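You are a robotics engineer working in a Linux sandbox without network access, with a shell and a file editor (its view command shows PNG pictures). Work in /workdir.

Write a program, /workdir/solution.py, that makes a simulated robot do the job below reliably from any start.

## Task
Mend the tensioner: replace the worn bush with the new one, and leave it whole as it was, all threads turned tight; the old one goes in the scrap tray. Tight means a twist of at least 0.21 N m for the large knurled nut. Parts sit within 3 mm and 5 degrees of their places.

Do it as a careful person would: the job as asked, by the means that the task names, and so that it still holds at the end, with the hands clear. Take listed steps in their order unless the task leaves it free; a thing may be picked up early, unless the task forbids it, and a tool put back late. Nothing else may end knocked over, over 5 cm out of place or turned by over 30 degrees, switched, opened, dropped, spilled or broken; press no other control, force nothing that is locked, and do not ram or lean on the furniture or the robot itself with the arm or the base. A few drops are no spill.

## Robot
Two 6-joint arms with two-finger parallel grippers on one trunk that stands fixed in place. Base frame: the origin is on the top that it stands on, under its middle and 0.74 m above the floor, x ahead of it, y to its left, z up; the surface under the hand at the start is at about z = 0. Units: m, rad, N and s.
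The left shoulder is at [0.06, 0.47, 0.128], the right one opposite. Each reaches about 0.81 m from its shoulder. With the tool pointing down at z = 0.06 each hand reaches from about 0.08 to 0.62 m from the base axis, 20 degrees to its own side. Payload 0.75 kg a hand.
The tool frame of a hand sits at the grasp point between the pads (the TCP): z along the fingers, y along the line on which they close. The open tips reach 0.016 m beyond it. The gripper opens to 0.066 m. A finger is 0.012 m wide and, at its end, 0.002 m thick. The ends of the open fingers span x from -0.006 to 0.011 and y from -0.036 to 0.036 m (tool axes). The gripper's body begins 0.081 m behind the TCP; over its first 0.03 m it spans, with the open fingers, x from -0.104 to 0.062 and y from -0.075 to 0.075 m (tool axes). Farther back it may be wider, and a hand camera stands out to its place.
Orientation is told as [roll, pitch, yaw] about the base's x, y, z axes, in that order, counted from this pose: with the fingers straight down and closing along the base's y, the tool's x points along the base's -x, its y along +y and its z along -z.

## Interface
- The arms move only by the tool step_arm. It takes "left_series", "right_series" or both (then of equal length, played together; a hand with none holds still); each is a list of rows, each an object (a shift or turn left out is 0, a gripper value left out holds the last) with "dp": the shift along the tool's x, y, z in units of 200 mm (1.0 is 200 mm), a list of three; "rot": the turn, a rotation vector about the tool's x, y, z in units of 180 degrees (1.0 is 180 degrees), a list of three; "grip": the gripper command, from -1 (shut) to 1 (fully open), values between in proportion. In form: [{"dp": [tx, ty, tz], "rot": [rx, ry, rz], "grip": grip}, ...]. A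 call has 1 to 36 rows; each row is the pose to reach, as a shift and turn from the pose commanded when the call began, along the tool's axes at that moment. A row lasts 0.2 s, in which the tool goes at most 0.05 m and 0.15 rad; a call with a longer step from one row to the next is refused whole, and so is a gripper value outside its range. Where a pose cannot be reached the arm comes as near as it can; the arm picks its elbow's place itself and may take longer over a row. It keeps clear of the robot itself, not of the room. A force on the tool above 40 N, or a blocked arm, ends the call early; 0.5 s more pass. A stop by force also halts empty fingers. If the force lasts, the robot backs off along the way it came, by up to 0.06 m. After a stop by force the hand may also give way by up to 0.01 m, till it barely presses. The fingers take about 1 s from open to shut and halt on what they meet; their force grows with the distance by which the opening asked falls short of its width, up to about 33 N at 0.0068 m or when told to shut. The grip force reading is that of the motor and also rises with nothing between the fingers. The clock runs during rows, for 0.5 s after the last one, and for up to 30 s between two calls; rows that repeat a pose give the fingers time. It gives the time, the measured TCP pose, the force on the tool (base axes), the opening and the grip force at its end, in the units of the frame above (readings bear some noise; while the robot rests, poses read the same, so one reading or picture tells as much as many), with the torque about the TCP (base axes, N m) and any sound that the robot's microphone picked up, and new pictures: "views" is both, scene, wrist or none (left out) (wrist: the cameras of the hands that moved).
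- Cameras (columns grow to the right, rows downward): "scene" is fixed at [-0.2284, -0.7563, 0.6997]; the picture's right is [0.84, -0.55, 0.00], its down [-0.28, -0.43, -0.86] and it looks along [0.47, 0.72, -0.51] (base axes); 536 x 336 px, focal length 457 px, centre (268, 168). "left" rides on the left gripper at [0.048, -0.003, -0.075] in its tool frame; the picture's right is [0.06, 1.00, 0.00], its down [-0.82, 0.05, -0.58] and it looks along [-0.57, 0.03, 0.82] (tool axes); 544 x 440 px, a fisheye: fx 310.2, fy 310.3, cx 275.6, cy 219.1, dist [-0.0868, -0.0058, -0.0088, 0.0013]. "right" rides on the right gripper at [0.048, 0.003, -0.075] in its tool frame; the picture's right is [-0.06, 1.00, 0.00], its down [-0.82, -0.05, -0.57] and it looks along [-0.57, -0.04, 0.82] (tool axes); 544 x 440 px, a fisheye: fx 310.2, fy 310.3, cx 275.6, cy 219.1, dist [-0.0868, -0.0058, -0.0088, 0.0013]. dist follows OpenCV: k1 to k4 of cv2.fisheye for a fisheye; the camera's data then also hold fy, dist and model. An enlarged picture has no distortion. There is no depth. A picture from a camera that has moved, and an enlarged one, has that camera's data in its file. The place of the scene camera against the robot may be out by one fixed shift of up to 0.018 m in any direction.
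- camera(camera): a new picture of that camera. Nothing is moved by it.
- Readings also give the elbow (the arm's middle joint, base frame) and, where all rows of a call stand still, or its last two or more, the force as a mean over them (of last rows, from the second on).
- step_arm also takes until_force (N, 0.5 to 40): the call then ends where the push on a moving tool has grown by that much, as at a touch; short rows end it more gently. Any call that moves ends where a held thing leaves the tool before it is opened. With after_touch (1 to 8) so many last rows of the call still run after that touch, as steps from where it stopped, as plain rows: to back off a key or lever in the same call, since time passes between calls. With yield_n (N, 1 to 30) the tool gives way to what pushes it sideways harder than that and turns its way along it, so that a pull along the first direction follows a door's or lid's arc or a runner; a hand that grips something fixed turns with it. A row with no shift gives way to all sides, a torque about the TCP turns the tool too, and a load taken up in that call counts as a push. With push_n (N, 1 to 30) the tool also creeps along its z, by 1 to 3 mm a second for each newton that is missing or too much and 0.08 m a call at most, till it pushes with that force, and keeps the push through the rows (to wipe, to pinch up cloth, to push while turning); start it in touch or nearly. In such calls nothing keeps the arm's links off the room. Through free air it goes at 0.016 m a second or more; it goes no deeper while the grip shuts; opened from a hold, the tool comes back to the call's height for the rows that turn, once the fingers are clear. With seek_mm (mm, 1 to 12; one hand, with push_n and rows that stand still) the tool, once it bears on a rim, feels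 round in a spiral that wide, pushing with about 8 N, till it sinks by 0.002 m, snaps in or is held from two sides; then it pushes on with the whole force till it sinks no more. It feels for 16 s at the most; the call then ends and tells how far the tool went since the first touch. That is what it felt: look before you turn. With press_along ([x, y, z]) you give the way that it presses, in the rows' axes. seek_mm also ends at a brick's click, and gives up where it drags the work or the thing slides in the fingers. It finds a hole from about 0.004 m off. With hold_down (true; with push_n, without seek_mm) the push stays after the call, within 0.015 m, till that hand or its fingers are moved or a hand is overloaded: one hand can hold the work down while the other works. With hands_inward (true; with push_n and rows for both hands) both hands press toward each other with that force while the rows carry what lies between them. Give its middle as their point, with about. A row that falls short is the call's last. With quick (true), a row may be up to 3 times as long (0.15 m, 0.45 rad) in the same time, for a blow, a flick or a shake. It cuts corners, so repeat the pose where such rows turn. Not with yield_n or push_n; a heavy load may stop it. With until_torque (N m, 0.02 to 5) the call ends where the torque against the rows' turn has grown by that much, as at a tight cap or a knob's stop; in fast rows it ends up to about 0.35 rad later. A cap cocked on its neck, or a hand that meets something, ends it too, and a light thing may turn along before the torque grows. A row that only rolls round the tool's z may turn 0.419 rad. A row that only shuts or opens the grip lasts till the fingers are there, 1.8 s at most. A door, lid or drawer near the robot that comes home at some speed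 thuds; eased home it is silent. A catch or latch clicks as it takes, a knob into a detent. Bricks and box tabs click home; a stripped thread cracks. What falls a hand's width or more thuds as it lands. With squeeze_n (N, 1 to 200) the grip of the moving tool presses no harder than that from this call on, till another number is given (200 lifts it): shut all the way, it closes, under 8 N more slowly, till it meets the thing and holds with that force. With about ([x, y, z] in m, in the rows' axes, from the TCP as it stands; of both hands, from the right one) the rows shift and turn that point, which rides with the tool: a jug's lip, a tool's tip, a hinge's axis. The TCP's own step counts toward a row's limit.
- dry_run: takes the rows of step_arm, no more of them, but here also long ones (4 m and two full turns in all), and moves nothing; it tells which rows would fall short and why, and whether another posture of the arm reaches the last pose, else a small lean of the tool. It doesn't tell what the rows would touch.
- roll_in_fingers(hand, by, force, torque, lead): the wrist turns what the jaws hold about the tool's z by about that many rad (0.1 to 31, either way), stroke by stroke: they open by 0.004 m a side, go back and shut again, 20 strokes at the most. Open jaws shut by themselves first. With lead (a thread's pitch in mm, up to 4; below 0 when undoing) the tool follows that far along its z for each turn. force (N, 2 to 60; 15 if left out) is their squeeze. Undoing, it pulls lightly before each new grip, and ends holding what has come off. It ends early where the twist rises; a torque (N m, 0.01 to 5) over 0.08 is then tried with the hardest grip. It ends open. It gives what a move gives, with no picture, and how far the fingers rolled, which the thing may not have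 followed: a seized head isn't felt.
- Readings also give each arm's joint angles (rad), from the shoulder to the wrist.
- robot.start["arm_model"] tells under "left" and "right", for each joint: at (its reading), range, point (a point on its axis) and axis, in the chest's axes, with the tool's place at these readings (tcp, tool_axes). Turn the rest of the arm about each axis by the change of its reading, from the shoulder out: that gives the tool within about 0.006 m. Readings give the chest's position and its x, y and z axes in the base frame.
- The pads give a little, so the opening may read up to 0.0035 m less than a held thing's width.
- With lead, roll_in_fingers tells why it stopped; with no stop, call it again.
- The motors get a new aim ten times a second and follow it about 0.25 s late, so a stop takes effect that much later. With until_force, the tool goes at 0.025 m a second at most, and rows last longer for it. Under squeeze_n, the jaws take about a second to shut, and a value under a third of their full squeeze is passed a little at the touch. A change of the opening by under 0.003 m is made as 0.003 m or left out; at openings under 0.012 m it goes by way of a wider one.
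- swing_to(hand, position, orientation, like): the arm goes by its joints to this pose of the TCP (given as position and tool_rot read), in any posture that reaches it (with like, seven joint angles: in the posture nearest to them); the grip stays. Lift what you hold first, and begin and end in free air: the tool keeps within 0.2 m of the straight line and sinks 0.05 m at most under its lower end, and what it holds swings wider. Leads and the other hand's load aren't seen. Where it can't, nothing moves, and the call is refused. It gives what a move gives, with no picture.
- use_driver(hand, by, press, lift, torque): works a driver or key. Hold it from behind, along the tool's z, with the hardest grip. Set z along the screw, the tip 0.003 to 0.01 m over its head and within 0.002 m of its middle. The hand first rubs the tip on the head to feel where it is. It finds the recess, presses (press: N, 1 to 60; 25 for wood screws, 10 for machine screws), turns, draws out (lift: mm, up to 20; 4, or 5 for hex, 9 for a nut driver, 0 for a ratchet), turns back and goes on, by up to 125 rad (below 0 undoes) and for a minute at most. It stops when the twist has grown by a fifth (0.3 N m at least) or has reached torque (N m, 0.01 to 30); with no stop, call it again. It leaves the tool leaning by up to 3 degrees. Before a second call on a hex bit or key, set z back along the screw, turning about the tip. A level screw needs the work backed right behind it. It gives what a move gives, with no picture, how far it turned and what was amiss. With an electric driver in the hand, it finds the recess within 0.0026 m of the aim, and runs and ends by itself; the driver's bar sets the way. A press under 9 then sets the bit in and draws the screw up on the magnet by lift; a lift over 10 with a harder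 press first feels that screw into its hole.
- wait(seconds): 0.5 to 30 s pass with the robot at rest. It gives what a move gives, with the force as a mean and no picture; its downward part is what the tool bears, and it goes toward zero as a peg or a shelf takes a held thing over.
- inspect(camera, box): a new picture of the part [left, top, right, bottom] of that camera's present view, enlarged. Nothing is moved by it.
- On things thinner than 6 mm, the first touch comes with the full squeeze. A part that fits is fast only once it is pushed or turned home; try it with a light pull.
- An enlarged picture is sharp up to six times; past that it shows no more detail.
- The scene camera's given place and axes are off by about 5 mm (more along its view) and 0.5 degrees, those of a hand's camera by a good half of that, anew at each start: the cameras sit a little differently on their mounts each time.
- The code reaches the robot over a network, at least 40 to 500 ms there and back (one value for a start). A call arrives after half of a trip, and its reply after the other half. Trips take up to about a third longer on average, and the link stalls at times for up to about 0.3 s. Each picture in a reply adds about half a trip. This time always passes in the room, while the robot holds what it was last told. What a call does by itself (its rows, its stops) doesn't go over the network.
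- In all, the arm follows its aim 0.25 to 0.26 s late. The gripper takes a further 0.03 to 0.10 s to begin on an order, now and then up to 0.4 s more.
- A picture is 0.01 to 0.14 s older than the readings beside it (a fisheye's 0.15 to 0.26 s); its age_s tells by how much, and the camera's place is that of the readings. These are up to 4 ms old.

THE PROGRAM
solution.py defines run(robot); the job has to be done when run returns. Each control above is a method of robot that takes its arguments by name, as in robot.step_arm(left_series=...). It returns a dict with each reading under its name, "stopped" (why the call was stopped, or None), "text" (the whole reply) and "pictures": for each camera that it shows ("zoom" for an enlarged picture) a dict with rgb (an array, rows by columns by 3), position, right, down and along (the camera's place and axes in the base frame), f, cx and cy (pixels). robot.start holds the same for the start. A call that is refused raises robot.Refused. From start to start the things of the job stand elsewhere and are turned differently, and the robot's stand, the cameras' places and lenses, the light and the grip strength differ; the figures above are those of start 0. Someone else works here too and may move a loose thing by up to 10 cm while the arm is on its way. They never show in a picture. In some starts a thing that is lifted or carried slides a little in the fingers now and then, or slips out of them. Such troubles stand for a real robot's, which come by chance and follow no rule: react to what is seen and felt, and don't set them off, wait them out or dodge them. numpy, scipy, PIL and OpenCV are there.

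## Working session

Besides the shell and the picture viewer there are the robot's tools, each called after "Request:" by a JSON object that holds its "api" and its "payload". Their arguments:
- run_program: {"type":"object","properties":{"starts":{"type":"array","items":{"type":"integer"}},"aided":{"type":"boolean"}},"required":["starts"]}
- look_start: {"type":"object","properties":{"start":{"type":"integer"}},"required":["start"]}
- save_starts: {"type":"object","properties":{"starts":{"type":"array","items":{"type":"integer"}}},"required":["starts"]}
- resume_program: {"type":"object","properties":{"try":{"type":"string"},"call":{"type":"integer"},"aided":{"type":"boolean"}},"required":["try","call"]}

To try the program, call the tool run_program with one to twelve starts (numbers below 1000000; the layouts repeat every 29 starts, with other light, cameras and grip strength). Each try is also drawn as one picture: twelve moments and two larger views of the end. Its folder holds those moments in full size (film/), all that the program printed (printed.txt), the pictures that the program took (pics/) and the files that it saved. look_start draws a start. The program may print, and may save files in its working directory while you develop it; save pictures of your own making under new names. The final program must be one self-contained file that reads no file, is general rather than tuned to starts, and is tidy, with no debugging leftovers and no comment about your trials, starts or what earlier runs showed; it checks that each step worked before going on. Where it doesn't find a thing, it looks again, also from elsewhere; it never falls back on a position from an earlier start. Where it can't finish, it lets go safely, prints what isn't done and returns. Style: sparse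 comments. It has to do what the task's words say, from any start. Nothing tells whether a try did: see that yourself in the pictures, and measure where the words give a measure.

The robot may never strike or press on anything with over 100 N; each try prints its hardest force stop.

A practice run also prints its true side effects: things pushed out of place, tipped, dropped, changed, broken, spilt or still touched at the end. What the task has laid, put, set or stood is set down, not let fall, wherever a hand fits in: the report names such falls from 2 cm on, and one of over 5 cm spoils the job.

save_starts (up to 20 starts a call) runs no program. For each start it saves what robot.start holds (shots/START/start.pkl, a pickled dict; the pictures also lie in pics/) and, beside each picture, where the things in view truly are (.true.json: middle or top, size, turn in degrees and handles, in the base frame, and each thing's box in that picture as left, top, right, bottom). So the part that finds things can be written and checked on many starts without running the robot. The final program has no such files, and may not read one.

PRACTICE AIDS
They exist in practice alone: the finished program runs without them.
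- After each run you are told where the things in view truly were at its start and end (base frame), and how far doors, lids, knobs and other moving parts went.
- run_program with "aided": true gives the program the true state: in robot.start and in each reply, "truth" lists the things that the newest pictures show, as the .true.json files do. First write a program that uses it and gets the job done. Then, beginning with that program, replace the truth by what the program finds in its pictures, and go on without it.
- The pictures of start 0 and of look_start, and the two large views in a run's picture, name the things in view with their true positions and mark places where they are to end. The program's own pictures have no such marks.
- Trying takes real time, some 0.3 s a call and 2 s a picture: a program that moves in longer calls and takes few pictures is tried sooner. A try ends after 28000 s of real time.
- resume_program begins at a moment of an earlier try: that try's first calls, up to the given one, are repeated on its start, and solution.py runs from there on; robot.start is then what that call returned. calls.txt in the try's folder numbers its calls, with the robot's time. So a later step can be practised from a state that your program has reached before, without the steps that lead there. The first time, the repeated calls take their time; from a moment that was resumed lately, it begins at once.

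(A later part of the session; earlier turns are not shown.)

```bash
cd /workdir && cat src/d_hand.py src/e_arm.py
```

```text
# ---------------------------------------------------------------- the hand's own shape

def finger_corners(width):
    """Outer edge, tip and inner edge of the +y finger, in the tool frame."""
    return np.array([[11.9, 11.3, -4], [8.5, 0, 16], [-1.8, 0, 16], [-10.1, 0, -34]]) * MM + [0, width / 2, 0]


def hand_cover(R, camera, width, balls=()):
    """Tells which sight lines (base axes) from the camera's place in the tool meet a finger or a held ball."""
    walls = []
    for side in (-1, 1):
        V = finger_corners(width) * [1, side, 1] - camera
        N = unit(np.cross(V[:-1], V[1:]))
        walls.append(N * np.sign(N @ V.mean(0))[:, None] @ R.T)

    def covers(D):
        D = unit(D)
        hidden = (D @ walls[0].T > -0.012).all(-1) | (D @ walls[1].T > -0.012).all(-1) | (D @ R[:, 2] < 0.4)
        for ball in balls:
            hidden |= norm(np.cross(D, R @ (ball[:3] - camera))) < ball[3] + MM
        return hidden
    return covers


def camera_shift(view, R, p, width):
    """How far the hand's camera sits off its given place (tool axes), from the fingers' outline."""
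    P, T = [], []
    for side in (-1, 1):
        c = finger_corners(width) * [1, side, 1]
        for a, b, t0, t1 in ((c[0], c[1], 0.1, 0.9), (c[1], c[2], 0.15, 0.85), (c[2], c[3], 0.04, 0.5)):
            P += [a + t * (b - a) for t in np.linspace(t0, t1, 12)]
            T += [(b - a) * side] * 12
    W = np.array(P) @ R.T + p
    d = unit(view.project(W + np.array(T) @ R.T * 1e-3) - view.project(W))
    n = np.c_[d[:, 1], -d[:, 0]]
    grey, best = view.log.mean(2), np.zeros(3)
    for span, step, gap in ((12, 1, 3), (1.5, 0.25, 1.2), (0.5, 0.1, 1)):
        g = np.arange(-span, span + step / 2, step) * MM
        S = best + np.stack(np.meshgrid(g, g, g), -1).reshape(-1, 3)
        uv = view.project(W - (S @ R.T)[:, None])
        light = np.exp(grey) if step < 1 else grey
        contrast = view.sample(uv - gap * n, light) - view.sample(uv + gap * n, light)
        score = np.tanh(contrast / (60 if step < 1 else 0.6)).mean(1)
        best = S[np.argmax(score)]
    return best


def clearance(p, R, width, balls):
    """The least gap between the hand at this pose and these balls (x, y, z, radius)."""
    w = width / MM / 2
    x0, x1, y, z0, z1 = np.array([(-4, 11, w + 7, -2, 16), (-12, 19, w + 16, -28, -2), (-22, 28, w + 25, -75, -28),
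                                  (-25, 30, 75, -108, -75), (36, 62, 12, -90, -65), (-104, 0, 22, -145, -105),
                                  (-35, 35, 35, -220, -108)]).T * MM
    C = ((balls[:, :3] - p) @ R)[:, None]
    return (norm(C - np.clip(C, np.c_[x0, -y, z0], np.c_[x1, y, z1])) - balls[:, 3:]).min()


# ---------------------------------------------------------------- arms

JOINTS = [0, 1, 3, 4, 5, 6]
SLACK = np.array([3, 12, 6, 2, 2, 2]) * 1e-3
SAG = np.array([0, 12, 4, 0, 4, 0]) * 1e-3
STIFFNESS = np.array([80, 270, 230, 60, 90, 10])
OPEN = 0.066


class Arm:
    """One arm. Joint friction leaves each joint SLACK short of its aim; the moves make up for that.

    lean and shift correct the hand's axes and place as read.
    """

    def __init__(self, robot, side):
        self.robot, self.side, self.sign = robot, side, -1 if side == 'left' else 1
        start = robot.start
        model, chest = start['arm_model'][side], np.array(start['chest position'])
        self.q0 = np.array(model['at'])[JOINTS]
        self.points = np.array(model['point'])[JOINTS] + chest
        self.axes = unit(np.array(model['axis'])[JOINTS])
        self.p0, self.R0 = np.array(model['tcp']) + chest, ortho(np.array(model['tool_axes']).T)
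        self.shoulder = self.points[1] * [1, 1, 0]
        self.lean, self.shift, self.held, self.table, self.knocks = EYE, np.zeros(3), None, None, 0
        self.read(start)
        self.aim, self.trust = self.q.copy(), 0.0
        self.lens = View(start['pictures'][side])
        self.mount = self.R.T @ self.lens.R
        self.camera = self.R.T @ (self.lens.p - self.p) + camera_shift(self.lens, self.R, self.p, self.width)

    def fk(self, q):
        R, t, axes, points = EYE, np.zeros(3), [], []
        for a, p, d in zip(self.axes, self.points, q - self.q0):
            axes.append(R @ a)
            points.append(R @ p + t)
            r = turn(a * d)
            R, t = R @ r, t + R @ (p - r @ p)
        p = R @ self.p0 + t
        J = np.vstack([np.cross(axes, p - np.array(points)).T, np.array(axes).T])
        return p + self.shift, self.lean @ R @ self.R0, J

    def ik(self, p, R, q):
        w = np.array([1, 1, 1, 0.2, 0.2, 0.2])
        for _ in range(40):
            p1, R1, J = self.fk(q)
            J = J * w[:, None]
            d = np.linalg.solve(J.T @ J + 1e-5 * np.eye(6), J.T @ (np.r_[p - p1, turn_of(R @ R1.T)] * w))
            q = q + d * 0.3 / max(0.3, abs(d).max())
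            if abs(d).max() < 1e-5:
                break
        return q

    def facing(self, p):
        return bearing(p - self.shoulder)

    def distance(self, p):
        """How far the arm has to reach; places behind the mast count as too far."""
        return norm((p - self.shoulder)[..., :2]) + (p[..., 0] < 0.08) * (p[..., 1] * self.sign > 0)

    def read(self, reply):
        r = {k[len(self.side) + 1:]: v for k, v in reply.items() if k.startswith(self.side + '_')}
        q = np.array(r['joint angles'])[JOINTS]
        p, R, J = self.fk(q)
        R_read = self.lean @ Rotation.from_euler('xyz', r['tool_rot']).as_matrix() @ tool(0)
        w = 1 / np.array([0.3, 0.3, 0.3, 1, 1, 1])
        e = np.r_[(r['position'] + self.shift - p) * w[:3], turn_of(R_read @ R.T), np.zeros(6)]
        self.q = q + np.linalg.lstsq(np.vstack([J * w[:, None], np.eye(6) / 0.6]), e, rcond=None)[0]
        self.p, self.R, self.J = self.fk(self.q)
        self.width, self.torque = r['gripper_width'], np.array(r['torque'])

    def correct(self, lean, shift):
        self.lean, self.shift = lean, shift
        self.p, self.R, self.J = self.fk(self.q)

    def play(self, rows, aim, **options):
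        """Play rows that end at this joint aim; tells why the arm was stopped, if it was."""
        try:
            reply = self.robot.step_arm(**{self.side + '_series': rows}, **options)
        except self.robot.Refused as refusal:
            raise Failed('a move of the %s arm was refused: %s' % (self.side, refusal))
        self.read(reply)
        stopped = reply['stopped'] or 'out of reach' in reply['text']
        self.knocks += 'the force on the tool' in str(stopped)
        if stopped:
            self.aim, self.trust = self.q + SAG, 0.0
        else:
            self.aim = aim if abs(aim - self.q).max() < 0.15 else self.ik(*self.fk(aim)[:2], self.q)
        if self.slipped():
            raise Failed('the %s slipped out of the fingers' % self.held.name)
        return stopped

    def slipped(self):
        return self.held and self.width < self.held.width - 7 * MM

    def send(self, aims):
        for i in range(0, len(aims), 36):
            p0, R0, _ = self.fk(self.aim)
            rows = [{'dp': (R0.T @ self.lean @ (p - p0) / 0.2).tolist(), 'rot': (turn_of(R0.T @ R) / np.pi).tolist()}
                    for p, R, _ in map(self.fk, aims[i:i + 36])]
            stopped = self.play(rows, aims[i:i + 36][-1])
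            if stopped:
                return stopped

    def follow(self, path):
        """Go through these joint readings in free air, and learn from what is missed at the end."""
        aims, q, lead = [], self.q, np.clip(self.aim - self.q, -SLACK, SLACK)
        load, way = self.aim - self.q - lead, np.zeros(6)
        for i, q1 in enumerate(path, 1):
            moves = abs(q1 - q) > 2e-4 / len(path)
            way = np.where(moves, np.sign(q1 - q), way)
            lead, q = np.where(moves, way * SLACK, lead), q1
            aims.append(q + lead + load * (1 - i / len(path)))
        stopped = self.send(aims + aims[-1:])
        if not stopped:
            self.aim = self.aim - (q - self.q) * (1 - self.trust) * (way != 0)
            self.trust = 0.5
        return stopped

    def move(self, p, R, step=0.03):
        w = turn_of(R @ self.R.T)
        n = int(max(1, np.ceil(norm(p - self.p) / step), np.ceil(norm(w) / 0.1)))
        path = [self.q]
        for t in np.arange(1, n + 1) / n:
            path.append(self.ik(self.p + (p - self.p) * t, turn(w * t) @ self.R, path[-1]))
        return norm(self.fk(path[-1])[0] - p) > 0.01 or self.follow(path[1:])

    def goto(self, p, R=None, tries=1, step=0.03):
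        R = self.R if R is None else R
        for left in range(tries, -1, -1):
            if self.move(p, R, step):
                return False
            miss = max(norm((self.p - p) * [1, 1, 0.6]), 0.066 * norm(turn_of(R @ self.R.T)))
            if miss < (0.8 * MM if left > 1 else 3.5 * MM):
                break
        return norm(self.p - p) < 6 * MM

    def posture(self, p, R):
        """Joint readings for this pose, with the elbow up and the wrist not flipped."""
        facing, heading, tilt = self.facing(p), bearing(R[:, 1]) - np.pi / 2, np.arccos(np.clip(-R[2, 2], -1, 1))
        return self.ik(p, R, np.array([self.sign * facing, 0.2, 1.7, 0, 1.2 - 1.4 * tilt,
                                       self.sign * wrap(facing - heading)]))

    def bend(self, p, R):
        """Go to this pose by the joints."""
        q = self.posture(p, R)
        if norm(self.fk(q)[0] - p) > 0.01:
            return False
        ends = [self.fk(self.q + (q - self.q) * t) for t in np.linspace(0, 1, 9)]
        n = 8 * max(max(norm(a[0] - b[0]) / 0.035, norm(turn_of(a[1] @ b[1].T)) / 0.12) for a, b in zip(ends, ends[1:]))
        return not self.follow(np.linspace(self.q, q, int(n) + 2)[1:]) and norm(self.p - p) < 0.012

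    def roll(self, angle, step=0.4, **options):
        """Turn about the tool's z; more than zero is clockwise as seen from behind the hand."""
        n = int(np.ceil(abs(angle) / step))
        rows = [{'rot': [0, 0, angle * min(i, n) / n / np.pi]} for i in range(1, n + 2)]
        return self.play(rows, self.aim + np.eye(6)[5] * angle * self.sign, **options)

    def grip(self, width):
        self.play([{'grip': float(np.clip(2 * width / OPEN - 1, -1, 1))}], self.aim)

    def stroke(self, line, R, step, force=0.0, twist=0.0):
        """One step up or down the line with this force. The wrist stays slack, so the work can guide the hand."""
        d = self.ik(self.p + UP * step, self.R, self.q) - self.q
        aim = self.ik(np.r_[line[:2], self.p[2]], R, self.q) + d
        d[3:5] = np.clip(aim - self.q, -abs(d) - 0.001, abs(d) + 0.001)[3:5]
        aim[3:5] = (self.q + d)[3:5]
        aim += np.sign(d) * [0, 1, 1, 0, 1, 0] * SLACK
        aim += np.r_[self.J[2, :3] * force / STIFFNESS[:3], 0, 0, twist]
        n = int(abs(aim - self.aim).max() / 0.1) + 2
        return self.send(list(np.linspace(self.aim, aim, n + 1)[1:]))

    def drive(self, z, most, step=3 * MM):
        """Go straight up or down to z, pushing harder while blocked, up to most. Tells whether it got there."""
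        line, R, force, way = self.p, self.R, 0.0, np.sign(z - self.p[2])
        for _ in range(60):
            left = (z - self.p[2]) * way
            if left < MM:
                return True
            if self.stroke(line, R, way * min(step, left), way * force):
                return False
            gain = left - (z - self.p[2]) * way
            if gain < 0.5 * min(step, left):
                if force >= most:
                    return False
                force = min(force + max(2.0, most / 8), most)
            elif gain > 1.5 * step:
                force = max(force - 3, 0.0)
        return False

    def press(self, force):
        self.send([self.aim + self.J[:3].T @ force / STIFFNESS * t for t in (0.3, 0.6, 1, 1)])

    def relax(self):
        self.send([(self.aim + self.q) / 2, self.q, self.q])

    def look(self, at=None, radius=0.0, past_load=True):
        """A picture from this hand, enlarged round the place at if one is given."""
        self.lens.R, self.lens.p = self.R @ self.mount, self.p + self.R @ self.camera
        if at is None:
            picture = self.robot.camera(camera=self.side)['pictures'][self.side]
        else:
            half = np.clip(radius * self.lens.scale(at), 46, 200)
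            u, v = np.clip(self.lens.project(at), half, self.lens.size - half)
            box = [int(x) for x in (u - half, v - half, u + half, v + half)]
            picture = self.robot.inspect(camera=self.side, box=box)['pictures']['zoom']
        load = self.held.bulk() if self.held and past_load else ()
        view = View(picture, self.lens.p, self.lean, hand_cover(self.R, self.camera, self.width, load))
        self.table = view.balance(self.table)
        return view
```

```bash
cd /workdir && cat src/f_bench.py
```

```text
# ---------------------------------------------------------------- finding and carrying

CELL = 5 * MM
FLOOR = grid(0.45, CELL) + MIDDLE
MAST = np.array([(-0.3 * max(z - 0.06, 0), 0, z, np.interp(z, (0.04, 0.11, 0.14), (0.047, 0.036, 0.022)))
                 for z in np.arange(0.01, 0.45, 0.015)])
LOOKOUTS = [(0.2, 0.09, 0.0), (0.32, 0.05, 0.0), (0.12, 0.2, 0.7), (0.25, 0.26, 0.0), (0.15, 0.03, -0.6)]
TRAY = (0.065, 0.055)
UPRIGHT_REACH, TILTED_REACH = 0.54, 0.62
CLEAR, SEARCHES = 0.105, 14
ON_TABLE, IN_HAND = (0.01, 0.01, 0.004, 0.02, 0.02, 0.15), (0.003, 0.001, 0.0015, 0.01, 0.04, 0.01)


class Part:
    """place, yaw: its pose on the table. foot, axes: its pose in the hand. level: its height on the spindle.

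    fell: it may rest in any way. askew: it rests in none that is known. shunned: headings of grips that failed.
    """

    def __init__(self, name, colour, pieces, seat, bite, offset=2 * MM):
        self.name, self.colour, self.pieces, self.bite, self.offset = name, colour, pieces, bite, offset
        self.radius, self.height = pieces[0][0] * MM, pieces[0][2] * MM
        self.seat = self.level = seat
        self.lying = LYING if pieces is BUSH else np.pi / 2
        self.place = self.axes = self.foot = None
        self.yaw, self.tilt, self.fell, self.askew, self.shunned = 0.0, 0.0, False, False, []
        self.lay(0.0)

    def lay(self, slant):
        """Take the part to rest with its axis this far from upright."""
        self.slant, self.shape = slant, Shape(*self.pieces, slant=slant)
        self.width = 2 * self.shape.pieces[-1 if slant == HEADLONG else 0, 0]
        self.grip_height = {0.0: self.height - self.bite, HEADLONG: 0.85 * self.height - 7 * MM}.get(slant, 9 * MM)

    def middle(self):
        return self.place + turn(UP * self.yaw) @ self.shape.middle * [1, 1, 0]

    def postures(self):
        """The slants and yaws in which it may be found."""
        if not self.fell:
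            return [(self.slant, self.yaw)]
        standing, turns = ([0.0, HEADLONG], range(-9, 9)) if self.pieces is BUSH else ([0.0], range(-4, 5))
        return [(slant, self.yaw) for slant in standing] + [(self.lying, self.yaw + k * np.pi / 9) for k in turns]

    def matches(self, view, guess, doubtful):
        """The scores, slants, yaws and places with which the picture shows it at rest near guess."""
        for slant, yaw in self.postures():
            shape, R = Shape(*self.pieces, slant=slant), turn(UP * yaw)
            R, p, score = fit_part(view, shape, R, guess - R @ shape.middle * [1, 1, 0], ON_TABLE)
            plain = score > (0.53 if doubtful and slant == np.pi / 2 else 0.35)
            if not plain and not slant and self.pieces is not BUSH:
                # of a shiny ring only the face may show
                r, _, top, chamfer, bore = self.pieces[0]
                face = Shape((r - chamfer / 2, top - 0.1, top, 0, bore + chamfer / 2))
                plain = view.fit(face, R, p, [3], (R, p, ON_TABLE))[2] > 0.7
            if plain and (not doubtful or view.bears_out(shape, R, p, self.colour)):
                yield score, slant, bearing(R[:, 0]), p

    def balls(self, R, p):
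        return np.c_[self.shape.middles @ R.T + p, self.shape.sizes]

    def bulk(self):
        """Balls that enclose the part in the hand, in the tool frame."""
        return self.balls(self.axes, self.foot) + [0, 0, 0, 0.012 if self.fell else 0.007 if self.slant else 0]

    def grasp(self, foot, R):
        """The TCP's place for gripping the part that stands at foot."""
        return foot + UP * (self.grip_height + 4 * MM) - R @ [self.offset, 0, 12 * MM]

    def carried(self, foot, R):
        """The hand's pose, near the axes R, that holds the part as it would rest at foot."""
        R = upright(R @ self.axes[:, 2]) @ R
        return foot - R @ self.foot, R


class Bench:
    """site and yaw are the tensioner's. Places are as the left arm reads them; the right one is matched to it."""

    def __init__(self, robot):
        self.left, self.right = self.arms = Arm(robot, 'left'), Arm(robot, 'right')
        self.nut = Part('nut', 'grey', NUT, 70 * MM, 12.5 * MM, 0.5 * MM)
        self.collar = Part('collar', 'grey', COLLAR, 60 * MM, 8 * MM)
        self.worn = Part('worn bush', 'brown', BUSH, 26 * MM, 7.5 * MM)
        self.new = Part('new bush', 'brass', BUSH, 26 * MM, 7 * MM)
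        self.parts = [self.nut, self.collar, self.worn, self.new]
        self.stack = [self.worn, self.collar, self.nut]
        self.site, self.yaw, self.tray = None, 0.0, None
        self.bare, self.clutter, self.searches = False, np.zeros((0, 4)), 0

    def other(self, arm):
        return self.right if arm is self.left else self.left

    def on_table(self, but=None):
        return [part for part in self.parts if part.place is not None and part is not but]

    def toward(self, arm, distance):
        return self.site + unit(arm.shoulder - self.site * [1, 1, 0]) * distance

    def rise(self, arm, z):
        if arm.p[2] < z - 0.01 and not arm.goto(np.r_[arm.p[:2], z]) and norm(arm.p[:2]) < 0.12:
            arm.goto(np.r_[arm.p[:2] + unit(arm.p[:2]) * 0.04, z])

    def rest(self, arm):
        home = arm.shoulder + flat(arm.sign * 0.6) * 0.27 + UP * 0.3
        if norm(arm.p - home) > 0.05:
            self.rise(arm, 0.13)
            arm.bend(home, tool(arm.sign * 0.6))

    def reach(self, arm, p, R, alone=True):
        """Go above everything on the table to this pose, with the other arm out of the way."""
        if alone:
            self.rest(self.other(arm))
        self.rise(arm, 0.145 if arm.held in (self.worn, self.new) else 0.125)
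        return arm.bend(p, R) or arm.goto(p, R) or norm(arm.p - p) < 0.018

    def travel(self, arm, p, R, alone=True):
        expect(self.reach(arm, p, R, alone), 'the %s arm did not get where it was sent' % arm.side)

    def note_bare(self, view):
        self.bare |= view.plan('table', FLOOR + UP * self.site[2]) > 0

    def note_clutter(self):
        """Take the large patches that are neither bare table nor known things to be tall obstacles."""
        depth = cv2.distanceTransform((~self.bare).astype('u1'), cv2.DIST_L2, 3).ravel() * CELL
        edge = (depth > 0.033) & (depth < 0.04) & (norm(FLOOR - self.site) < 0.4) & (norm(FLOOR * [1, 1, 0]) > 0.12)
        edge &= (norm(FLOOR - self.site) > 0.09) & (norm(FLOOR - self.tray[0]) > 0.09) & (FLOOR[:, 0] > 0)
        self.clutter = np.array([(*p[:2], z, 0.033) for p in FLOOR[edge][::2]
                                 for z in np.arange(0.02, 0.2, 0.04)]).reshape(-1, 4)

    def obstacles(self, but=None, spindle=True):
        G = grid(1, 0.125)
        square = G[abs(G).max(1) == 1]

        def rim(middle, yaw, half, z):
            return [[*(middle + p)[:2], self.site[2] + z, 0.008] for p in square * [*half, 0] @ turn(UP * yaw).T]
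        balls = [MAST, self.clutter, rim(*self.tray, TRAY, 0.022)]
        balls += [part.balls(turn(UP * part.yaw), part.place) for part in self.on_table(but)]
        if spindle:
            balls += [[*(self.site + UP * z), r] for z, r in ((0.037, 0.031), (0.06, 0.018), (0.076, 0.018))]
            balls += [rim(self.site, self.yaw, (0.029, 0.054), 0.005)]
        return np.vstack(balls)

    def room(self, part, foot, *stances):
        """The gap between what stands around and a hand that grips the part at foot, for each of these axes."""
        balls = self.obstacles(part, norm((foot - self.site)[:2]) > 0.02)
        return np.array([clearance(part.grasp(foot, R), R, 0.05, balls) for R in stances])

    def stance(self, arm, part, foot):
        """The hand's axes for gripping the part at foot, turned so as to keep clear."""
        facing = arm.facing(foot)
        if part.slant != part.lying:
            swings = np.linspace(-0.6, 0.6, 7) if part.tilt > 0.05 else np.linspace(-2.6, 2.6, 27)
        else:
            swings = np.array([s for s in wrap(part.yaw - facing + np.array([0, np.pi])) if abs(s) < 2.7])
        stances = [tool(facing + swing, part.tilt) for swing in swings]
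        shunned = (abs(wrap(facing + swings[:, None] - part.shunned)) < 0.5).sum(1)
        merit = np.minimum(self.room(part, foot, *stances), 0.025) - 0.002 * abs(swings) - 0.01 * shunned
        return stances[merit.argmax()]

    def tilt_for(self, arm, *places):
        return float(np.clip((max(map(arm.distance, places)) - UPRIGHT_REACH) / 0.2, 0, 0.5))

    def sight_tensioner(self, arm, view=None, least=0.33, guess=None):
        """Measure the tensioner anew, and with it how the hand leans. Tells whether it was seen."""
        view = view or arm.look()
        site, yaw = guess or (self.site, self.yaw)
        R, p, score = fit_tensioner(view, tensioner(self.stack), turn(UP * yaw), site)
        if score < least or norm(p - site) > 0.05:
            return False
        fix, before = upright(R[:, 2]), arm.p
        site, self.yaw = arm.p + fix @ (p - arm.p), bearing(fix @ R[:, 0])
        if arm is self.left or self.site is None:
            self.site = site
        near = norm(arm.p - site) < 0.2
        arm.correct(fix @ arm.lean, arm.shift + (self.site - site) * [1, 1, near])
        view.p, view.R = arm.p + fix @ (view.p - before), fix @ view.R
        return True

    def find_tensioner(self, arm, view):
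        if self.site is not None and self.sight_tensioner(arm, view, 0.42):
            return True
        found = view.search('green', np.array(PLATE[:2]) * MM, MIDDLE + UP * 0.012, 0.4, 4 * MM)
        return any(self.sight_tensioner(arm, view, 0.42, (place * [1, 1, 0], yaw))
                   for score, place, yaw in found if score > 0.45)

    def lookouts(self):
        """Pictures of the whole table from one place after another, each with the arm that took it."""
        for x, y, swing in LOOKOUTS:
            for arm in self.arms:
                spot = np.array([x, y if arm is self.left else -y - 0.12, 0.3])
                if self.reach(arm, spot, tool(arm.sign * (np.pi / 2 - swing))):
                    yield arm, arm.look()

    def survey(self):
        """Find the tensioner with both hands, the tray, the new bush and the bare parts of the table."""
        seen, tray, bush = set(), False, self.new.place is not None or self.new in self.stack
        for arm, view in self.lookouts():
            if self.find_tensioner(arm, view):
                seen.add(arm)
            if self.site is None:
                continue
            floor = MIDDLE + UP * self.site[2]
            self.note_bare(view)
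            tray |= self.sight_tray(view, floor, 0.42, 0.8 if tray else 0.6)
            bush = bush or self.seek(arm, self.new, self.hints(view, self.new, floor, 0.42))
            if len(seen) == 2 and tray and bush:
                return
        expect(self.site is not None, 'the tensioner was not found')
        expect(self.tray, 'the scrap tray was not found')
        expect(bush, 'the new bush was not found')

    def sight_tray(self, view, near, span, least):
        score, place, yaw = view.search('red', TRAY, near + UP * 0.022, span, 4 * MM)[0]
        if score > least:
            self.tray = place - UP * 0.022, yaw
        return score > least

    def sight(self, arm, part, guess, doubtful=False):
        """Take a close look at this place on the table; tells whether the part rests there, and not its like."""
        view = arm.look(guess + UP * part.height * 0.7, 0.038)
        view.mark_plate(self.site)
        fits = [(fit, part) for fit in part.matches(view, guess, doubtful)]
        if fits and (doubtful or part.fell):
            fits += [((score - 0.02, *pose), other) for other in self.on_table(part) if other.colour == part.colour
                     for score, *pose in other.matches(view, guess, True)]
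        if not fits:
            return False
        (_, slant, yaw, place), seen = max(fits, key=lambda f: f[0][0])
        seen.yaw, seen.place, seen.askew = yaw, place, False
        seen.lay(slant)
        return seen is part

    def hints(self, view, part, near, span):
        """Scores and places of what has the part's colour and size in this picture, round near."""
        taken = [(np.zeros(3), 0.055), (self.site, 0.035)] + [(arm.shoulder, 0.12) for arm in self.arms]
        taken += [(other.middle(), 0.035 if other.fell and other.colour == part.colour else 0.02)
                  for other in self.on_table(part)]

        def open_to(G):
            reached = np.minimum(self.left.distance(G), self.right.distance(G)) < TILTED_REACH + 0.02
            on_table = (G[:, 0] > -0.09) & (spacing(G, FLOOR[self.bare.ravel()], 0.07) < 0.06)
            on_table &= spacing(G, self.clutter, 0.03) > 0.028
            shown = ~Shape(*PULLEY, (20, 50, 87, 0)).hides(G - self.site, view.p - self.site)
            return np.all([reached, on_table, shown] + [norm((G - p)[:, :2]) > r for p, r in taken], 0)
        height = 0.012 if part.fell else part.height - 3 * MM
        view.mark_plate(self.site)
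        found = view.search(part.colour, (part.radius,), near + UP * height, span, where=open_to, any_shape=part.fell)
        return [(score, top - UP * height) for score, top, _ in found if score > (0.4 if part.fell else 0.1)]

    def seek(self, arm, part, hints):
        return any(self.sight(arm, part, place, doubtful=True) for _, place in hints)

    def locate(self, arm, part):
        """Measure the part at its last place or near it, from where the hand is."""
        return (self.sight(arm, part, part.middle())
                or self.seek(arm, part, self.hints(arm.look(), part, part.place, 0.14)))

    def circle(self, near):
        """Pictures of this place from all sides, each with the arm that took it."""
        arm = min(self.arms, key=lambda a: a.distance(near))
        arm.grip(OPEN)
        for swing in (0, 1.3, -1.3, 2.5, -2.5):
            heading = arm.facing(near) + swing
            spot, R = near - flat(heading) * 0.08 + UP * 0.22, tool(heading)
            spot = arm.shoulder + flat(arm.facing(spot)) * np.clip(arm.distance(spot), 0.22, 0.5) + UP * spot[2]
            if clearance(spot, R, OPEN, self.obstacles()) > 0.03 and self.reach(arm, spot, R):
                yield arm, arm.look()

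    def find(self, part):
        """Look for a lost part round its last place, and then all over the table."""
        self.searches += 1
        expect(self.searches <= SEARCHES, 'the %s cannot be got back' % part.name)
        near, part.fell, seen = np.r_[part.place[:2], self.site[2]], True, []
        for views, middle, span in ((self.circle(near), near, 0.25), (self.lookouts(), MIDDLE + UP * near[2], 0.42)):
            for arm, view in views:
                if arm is self.right:
                    self.sight_tensioner(arm, view, 0.42)
                self.sight_tray(view, self.tray[0], 0.13, 0.8)
                hints = self.hints(view, part, middle, span)
                if self.seek(arm, part, hints):
                    return
                seen += hints
            weights = [sum(score - 0.55 for score, other in seen if norm(other - place) < 0.015) for _, place in seen]
            if seen and max(weights) > (0.5 if middle is near else 0.3):
                part.place, part.askew = seen[np.argmax(weights)][1], True
                return part.lay(0.0)
        raise Failed('the %s was not found' % part.name)

    def sight_held(self, arm):
        """Measure how the held part sits in the fingers."""
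        part = arm.held
        R, p = arm.R @ part.axes, arm.p + arm.R @ part.foot
        pinch = arm.p + arm.R @ [part.offset, 0, 12 * MM]
        view = arm.look(p + R[:, 2] * part.height * 0.7, 0.033, past_load=False)
        fits = []
        for pivot in np.radians([0, 7, -7, 14, -14, 22, -22]):
            S = turn(arm.R[:, 1] * pivot)
            fits.append(fit_part(view, part.shape, S @ R, pinch + S @ (p - pinch), IN_HAND))
            if fits[0][2] > 0.5:
                break
        R, p, score = max(fits, key=lambda f: f[2])
        if score > 0.3:
            part.axes, part.foot = arm.R.T @ R, arm.R.T @ (p - arm.p)

    def take(self, arm, part, foot):
        heading = bearing(arm.R[:, 1]) - np.pi / 2
        heading += np.pi * (part.slant == part.lying and np.cos(heading - part.yaw) < 0)
        arm.held, part.place, part.shunned = part, None, []
        part.axes, part.foot = arm.R.T @ turn(UP * heading), arm.R.T @ (foot - arm.p) * [1, 0, 1]

    def close_on(self, arm, part, foot):
        """Shut the fingers; tells whether they hold the part."""
        arm.grip(0)
        if -2.4 * MM < arm.width - part.width < 0.6 * MM:
            part.fell = False
            self.take(arm, part, foot)
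        return arm.held is part

    def let_go(self, arm):
        arm.held = None
        arm.relax()
        arm.grip(0.048)

    def pick(self, arm, part, tilt=0.0, R=None):
        """Take the part from the table; tells whether the hand has it. If not, its place is found anew."""
        part.place, part.tilt = np.r_[part.place[:2], self.site[2]], tilt
        planned, slant, yaw = part.place, part.slant, part.yaw
        R = self.stance(arm, part, planned) if R is None else R
        if (slant or part.fell) and self.room(part, planned, R) < 2 * MM:
            return self.dislodge(arm, part)
        arm.grip(0.054)
        there = self.reach(arm, part.grasp(planned, R) + UP * (0.125 - part.grip_height), R)
        for gap in (0.05, 0.017, 0):
            if not there:
                break
            if not self.locate(arm, part):
                return self.find(part)
            swing = wrap(part.yaw - yaw) * (slant == part.lying)
            if norm((part.place - planned)[:2]) > 0.03 or part.slant != slant or abs(swing) > 0.4:
                return False
            R, yaw = turn(UP * swing) @ R, part.yaw
            there = arm.goto(part.grasp(part.place, R) + UP * gap, R, tries=1 if gap > 0.02 else 2, step=0.02)
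        if there and self.close_on(arm, part, part.place):
            arm.goto(arm.p + UP * 0.02, step=0.01)
            self.sight_held(arm)
            return True
        part.shunned.append(bearing(R[:, 1]) - np.pi / 2)
        part.askew, part.fell = part.fell and len(part.shunned) > 1, True
        arm.grip(0.054)
        return False

    def dislodge(self, arm, part):
        """Grip a part that leans on something or lies close by it, however it comes, and take it to a free place."""
        part.place, part.fell = np.r_[part.middle()[:2], self.site[2]], True
        part.tilt = 0.5 if norm(part.place) < 0.085 else self.tilt_for(arm, part.place)
        part.lay(0.0)
        R = self.stance(arm, part, part.place)
        part.shunned.append(bearing(R[:, 1]) - np.pi / 2)
        arm.grip(0.056)
        for go, height in ((partial(self.reach, arm), 0.125), (arm.goto, 0.085)):
            if not go(part.place + UP * height, R):
                return False
            hints = self.hints(arm.look(), part, part.place, 0.03)
            if not hints:
                return self.find(part)
            part.place = hints[0][1]
        arm.goto(part.place + UP * 0.06 - R @ [3 * MM, 0, 0], R, tries=2)
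        arm.drive(part.place[2] + (0.024 if part.pieces is BUSH else 0.019), 2, 4 * MM)
        foot = arm.R.T @ (part.place - arm.p)
        arm.grip(0)
        if not (0.007 < arm.width < 0.048 and arm.drive(arm.p[2] + 0.03, 8) and arm.width > 0.007):
            arm.grip(0.056)
            return self.find(part)
        part.width = arm.width
        self.take(arm, part, arm.p + arm.R @ foot)
        self.park(arm, self.toward(arm, 0.2), [(arm, UPRIGHT_REACH + 0.2 * part.tilt)], 0.15)

    def free_spots(self, near, reaches, apart):
        """Bare places that these arms reach and that leave room for a hand, the closest to near first."""
        room = cv2.distanceTransform(self.bare.astype('u1'), cv2.DIST_L2, 3).ravel() * CELL
        taken = [(np.zeros(3), 0.125), (self.site, apart), (self.tray[0], 0.1)]
        taken += [(part.place, 0.07) for part in self.on_table()] + [(arm.shoulder, 0.22) for arm in self.arms]
        gaps = [room - 0.04, FLOOR[:, 0] + 0.02, (spacing(FLOOR, self.clutter, 0.16) - 0.12) / 2]
        gaps += [norm((FLOOR - p)[:, :2]) - r for p, r in taken]
        gaps += [reach - arm.distance(FLOOR) for arm, reach in reaches]
        gap = np.min(gaps, 0)
        expect(gap.max() > -0.01, 'no free place on the table')
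        order = np.argsort(norm(FLOOR - near) - 20 * np.minimum(gap, 0) - 2 * np.minimum(gap, 0.015))
        return FLOOR[order[gap[order] > -0.01]] + UP * self.site[2]

    def set_down(self, arm, spot, R, standoff=0.016):
        """Lower the held part till it stands on what lies at spot, and leave it there."""
        part = arm.held
        p, R = part.carried(spot + UP * standoff, R)
        expect(arm.goto(p, R, step=0.02) or norm(arm.p - p) < 0.012, 'no way down for the ' + part.name)
        expect(not arm.drive(arm.p[2] - 2.5 * standoff, 2, 4 * MM), 'nothing to stand the %s on' % part.name)
        part.place, part.yaw = arm.p + arm.R @ part.foot, bearing(arm.R @ part.axes[:, 0])
        self.let_go(arm)
        arm.goto(arm.p + UP * 0.045, step=0.02)

    def park(self, arm, near, reaches, apart=0.1, to_tip=False):
        """Stand the held part on a free place of the table."""
        part = arm.held
        for _ in range(4):
            spots = self.free_spots(near, reaches, apart)
            spot = max(spots[::13], key=lambda p: self.tipping(arm, part, p)[0]) if to_tip else spots[0]
            part.yaw = self.tipping(arm, part, spot)[1]
            R = self.stance(arm, part, spot)
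            self.travel(arm, *part.carried(spot + UP * CLEAR, R))
            taken = arm.look().plan('empty', FLOOR + UP * spot[2]) < 0
            taken &= (norm(FLOOR - spot) < 0.035).reshape(taken.shape)
            if taken.sum() < 8:
                if not part.fell:
                    self.sight_held(arm)
                self.set_down(arm, spot, R, 0.03 if part.fell else 0.016)
                return self.locate(arm, part) or self.find(part)
            self.bare &= ~taken
        raise Failed('no free place for the ' + part.name)

    def tipping(self, arm, part, spot):
        """The room that the hand has for tipping the part at spot, and the yaw across the arm that gives it."""
        yaws = arm.facing(spot) + np.pi / 2 + np.array([0, -0.4, 0.4])
        stances = [tool(yaw + way, side * part.lying / 2) for yaw in yaws for way in (0, np.pi) for side in (-1, 1)]
        room = np.minimum(self.room(part, spot, *stances).reshape(3, 4).min(1), 0.025)
        return room.max(), yaws[room.argmax()]

    def stand_up(self, arm, part):
        """Tip a fallen part a quarter turn toward standing, after taking it to where there is room for that."""
        room, yaw = self.tipping(arm, part, part.place)
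        aligned = part.slant == HEADLONG or abs(np.sin(part.yaw - yaw)) < 0.25
        if part.shunned or room < 0.015 or not aligned or not 0.2 < arm.distance(part.place) < 0.46:
            if not self.pick(arm, part):
                return
            self.park(arm, arm.shoulder + unit(MIDDLE - arm.shoulder) * 0.3, [(arm, 0.44)], to_tip=True)
        if part.slant == HEADLONG:
            part.yaw = self.tipping(arm, part, part.place)[1]
        if part.slant and self.pick(arm, part, R=tool(part.yaw, -part.lying / 2)):
            spot, old = np.r_[(arm.p + arm.R @ part.foot)[:2], self.site[2]], part.shape
            part.lay(part.slant - part.lying)
            part.width = arm.width
            part.foot = part.foot + part.axes @ (old.shift - old.R @ part.shape.R.T @ part.shape.shift)
            part.axes = part.axes @ old.R @ part.shape.R.T
            arm.goto(arm.p + UP * 0.035)
            arm.goto(*part.carried(spot + UP * 0.045, arm.R))
            self.sight_held(arm)
            self.set_down(arm, spot, arm.R, 0.03)
            part.lay(part.lying if part.slant else 0.0)
            part.fell = True

    def fetch(self, part, arm, to=None):
        """Get the part into this hand, by way of the table where it stands too far. to: where it is to go, if far."""
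        for _ in range(16):
            distance, nearest = arm.distance(part.place), min(self.arms, key=lambda a: a.distance(part.place))
            if part.askew or part.slant and nearest.distance(part.place) > UPRIGHT_REACH:
                self.dislodge(nearest, part)
            elif part.slant and (to is None or max(distance, arm.distance(to)) > UPRIGHT_REACH):
                self.stand_up(nearest, part)
            elif distance < (UPRIGHT_REACH + 0.008 if to is None else TILTED_REACH):
                if self.pick(arm, part, 0.0 if to is None else self.tilt_for(arm, part.place, to)):
                    return
            else:
                carrier = arm if distance < TILTED_REACH else self.other(arm)
                if self.pick(carrier, part, max(self.tilt_for(carrier, part.place), 0.2 * (carrier is self.right))):
                    self.hand_over(carrier, arm)
        raise Failed('could not pick up the ' + part.name)

    def hand_over(self, carrier, arm):
        """Stand the held part where this arm can take it."""
        reaches = [(carrier, UPRIGHT_REACH + 0.2 * carrier.held.tilt),
                   (arm, UPRIGHT_REACH - 0.02 if arm is self.left else TILTED_REACH - 0.03)]
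        self.park(carrier, self.toward(arm, 0.13), reaches, 0.08)
```

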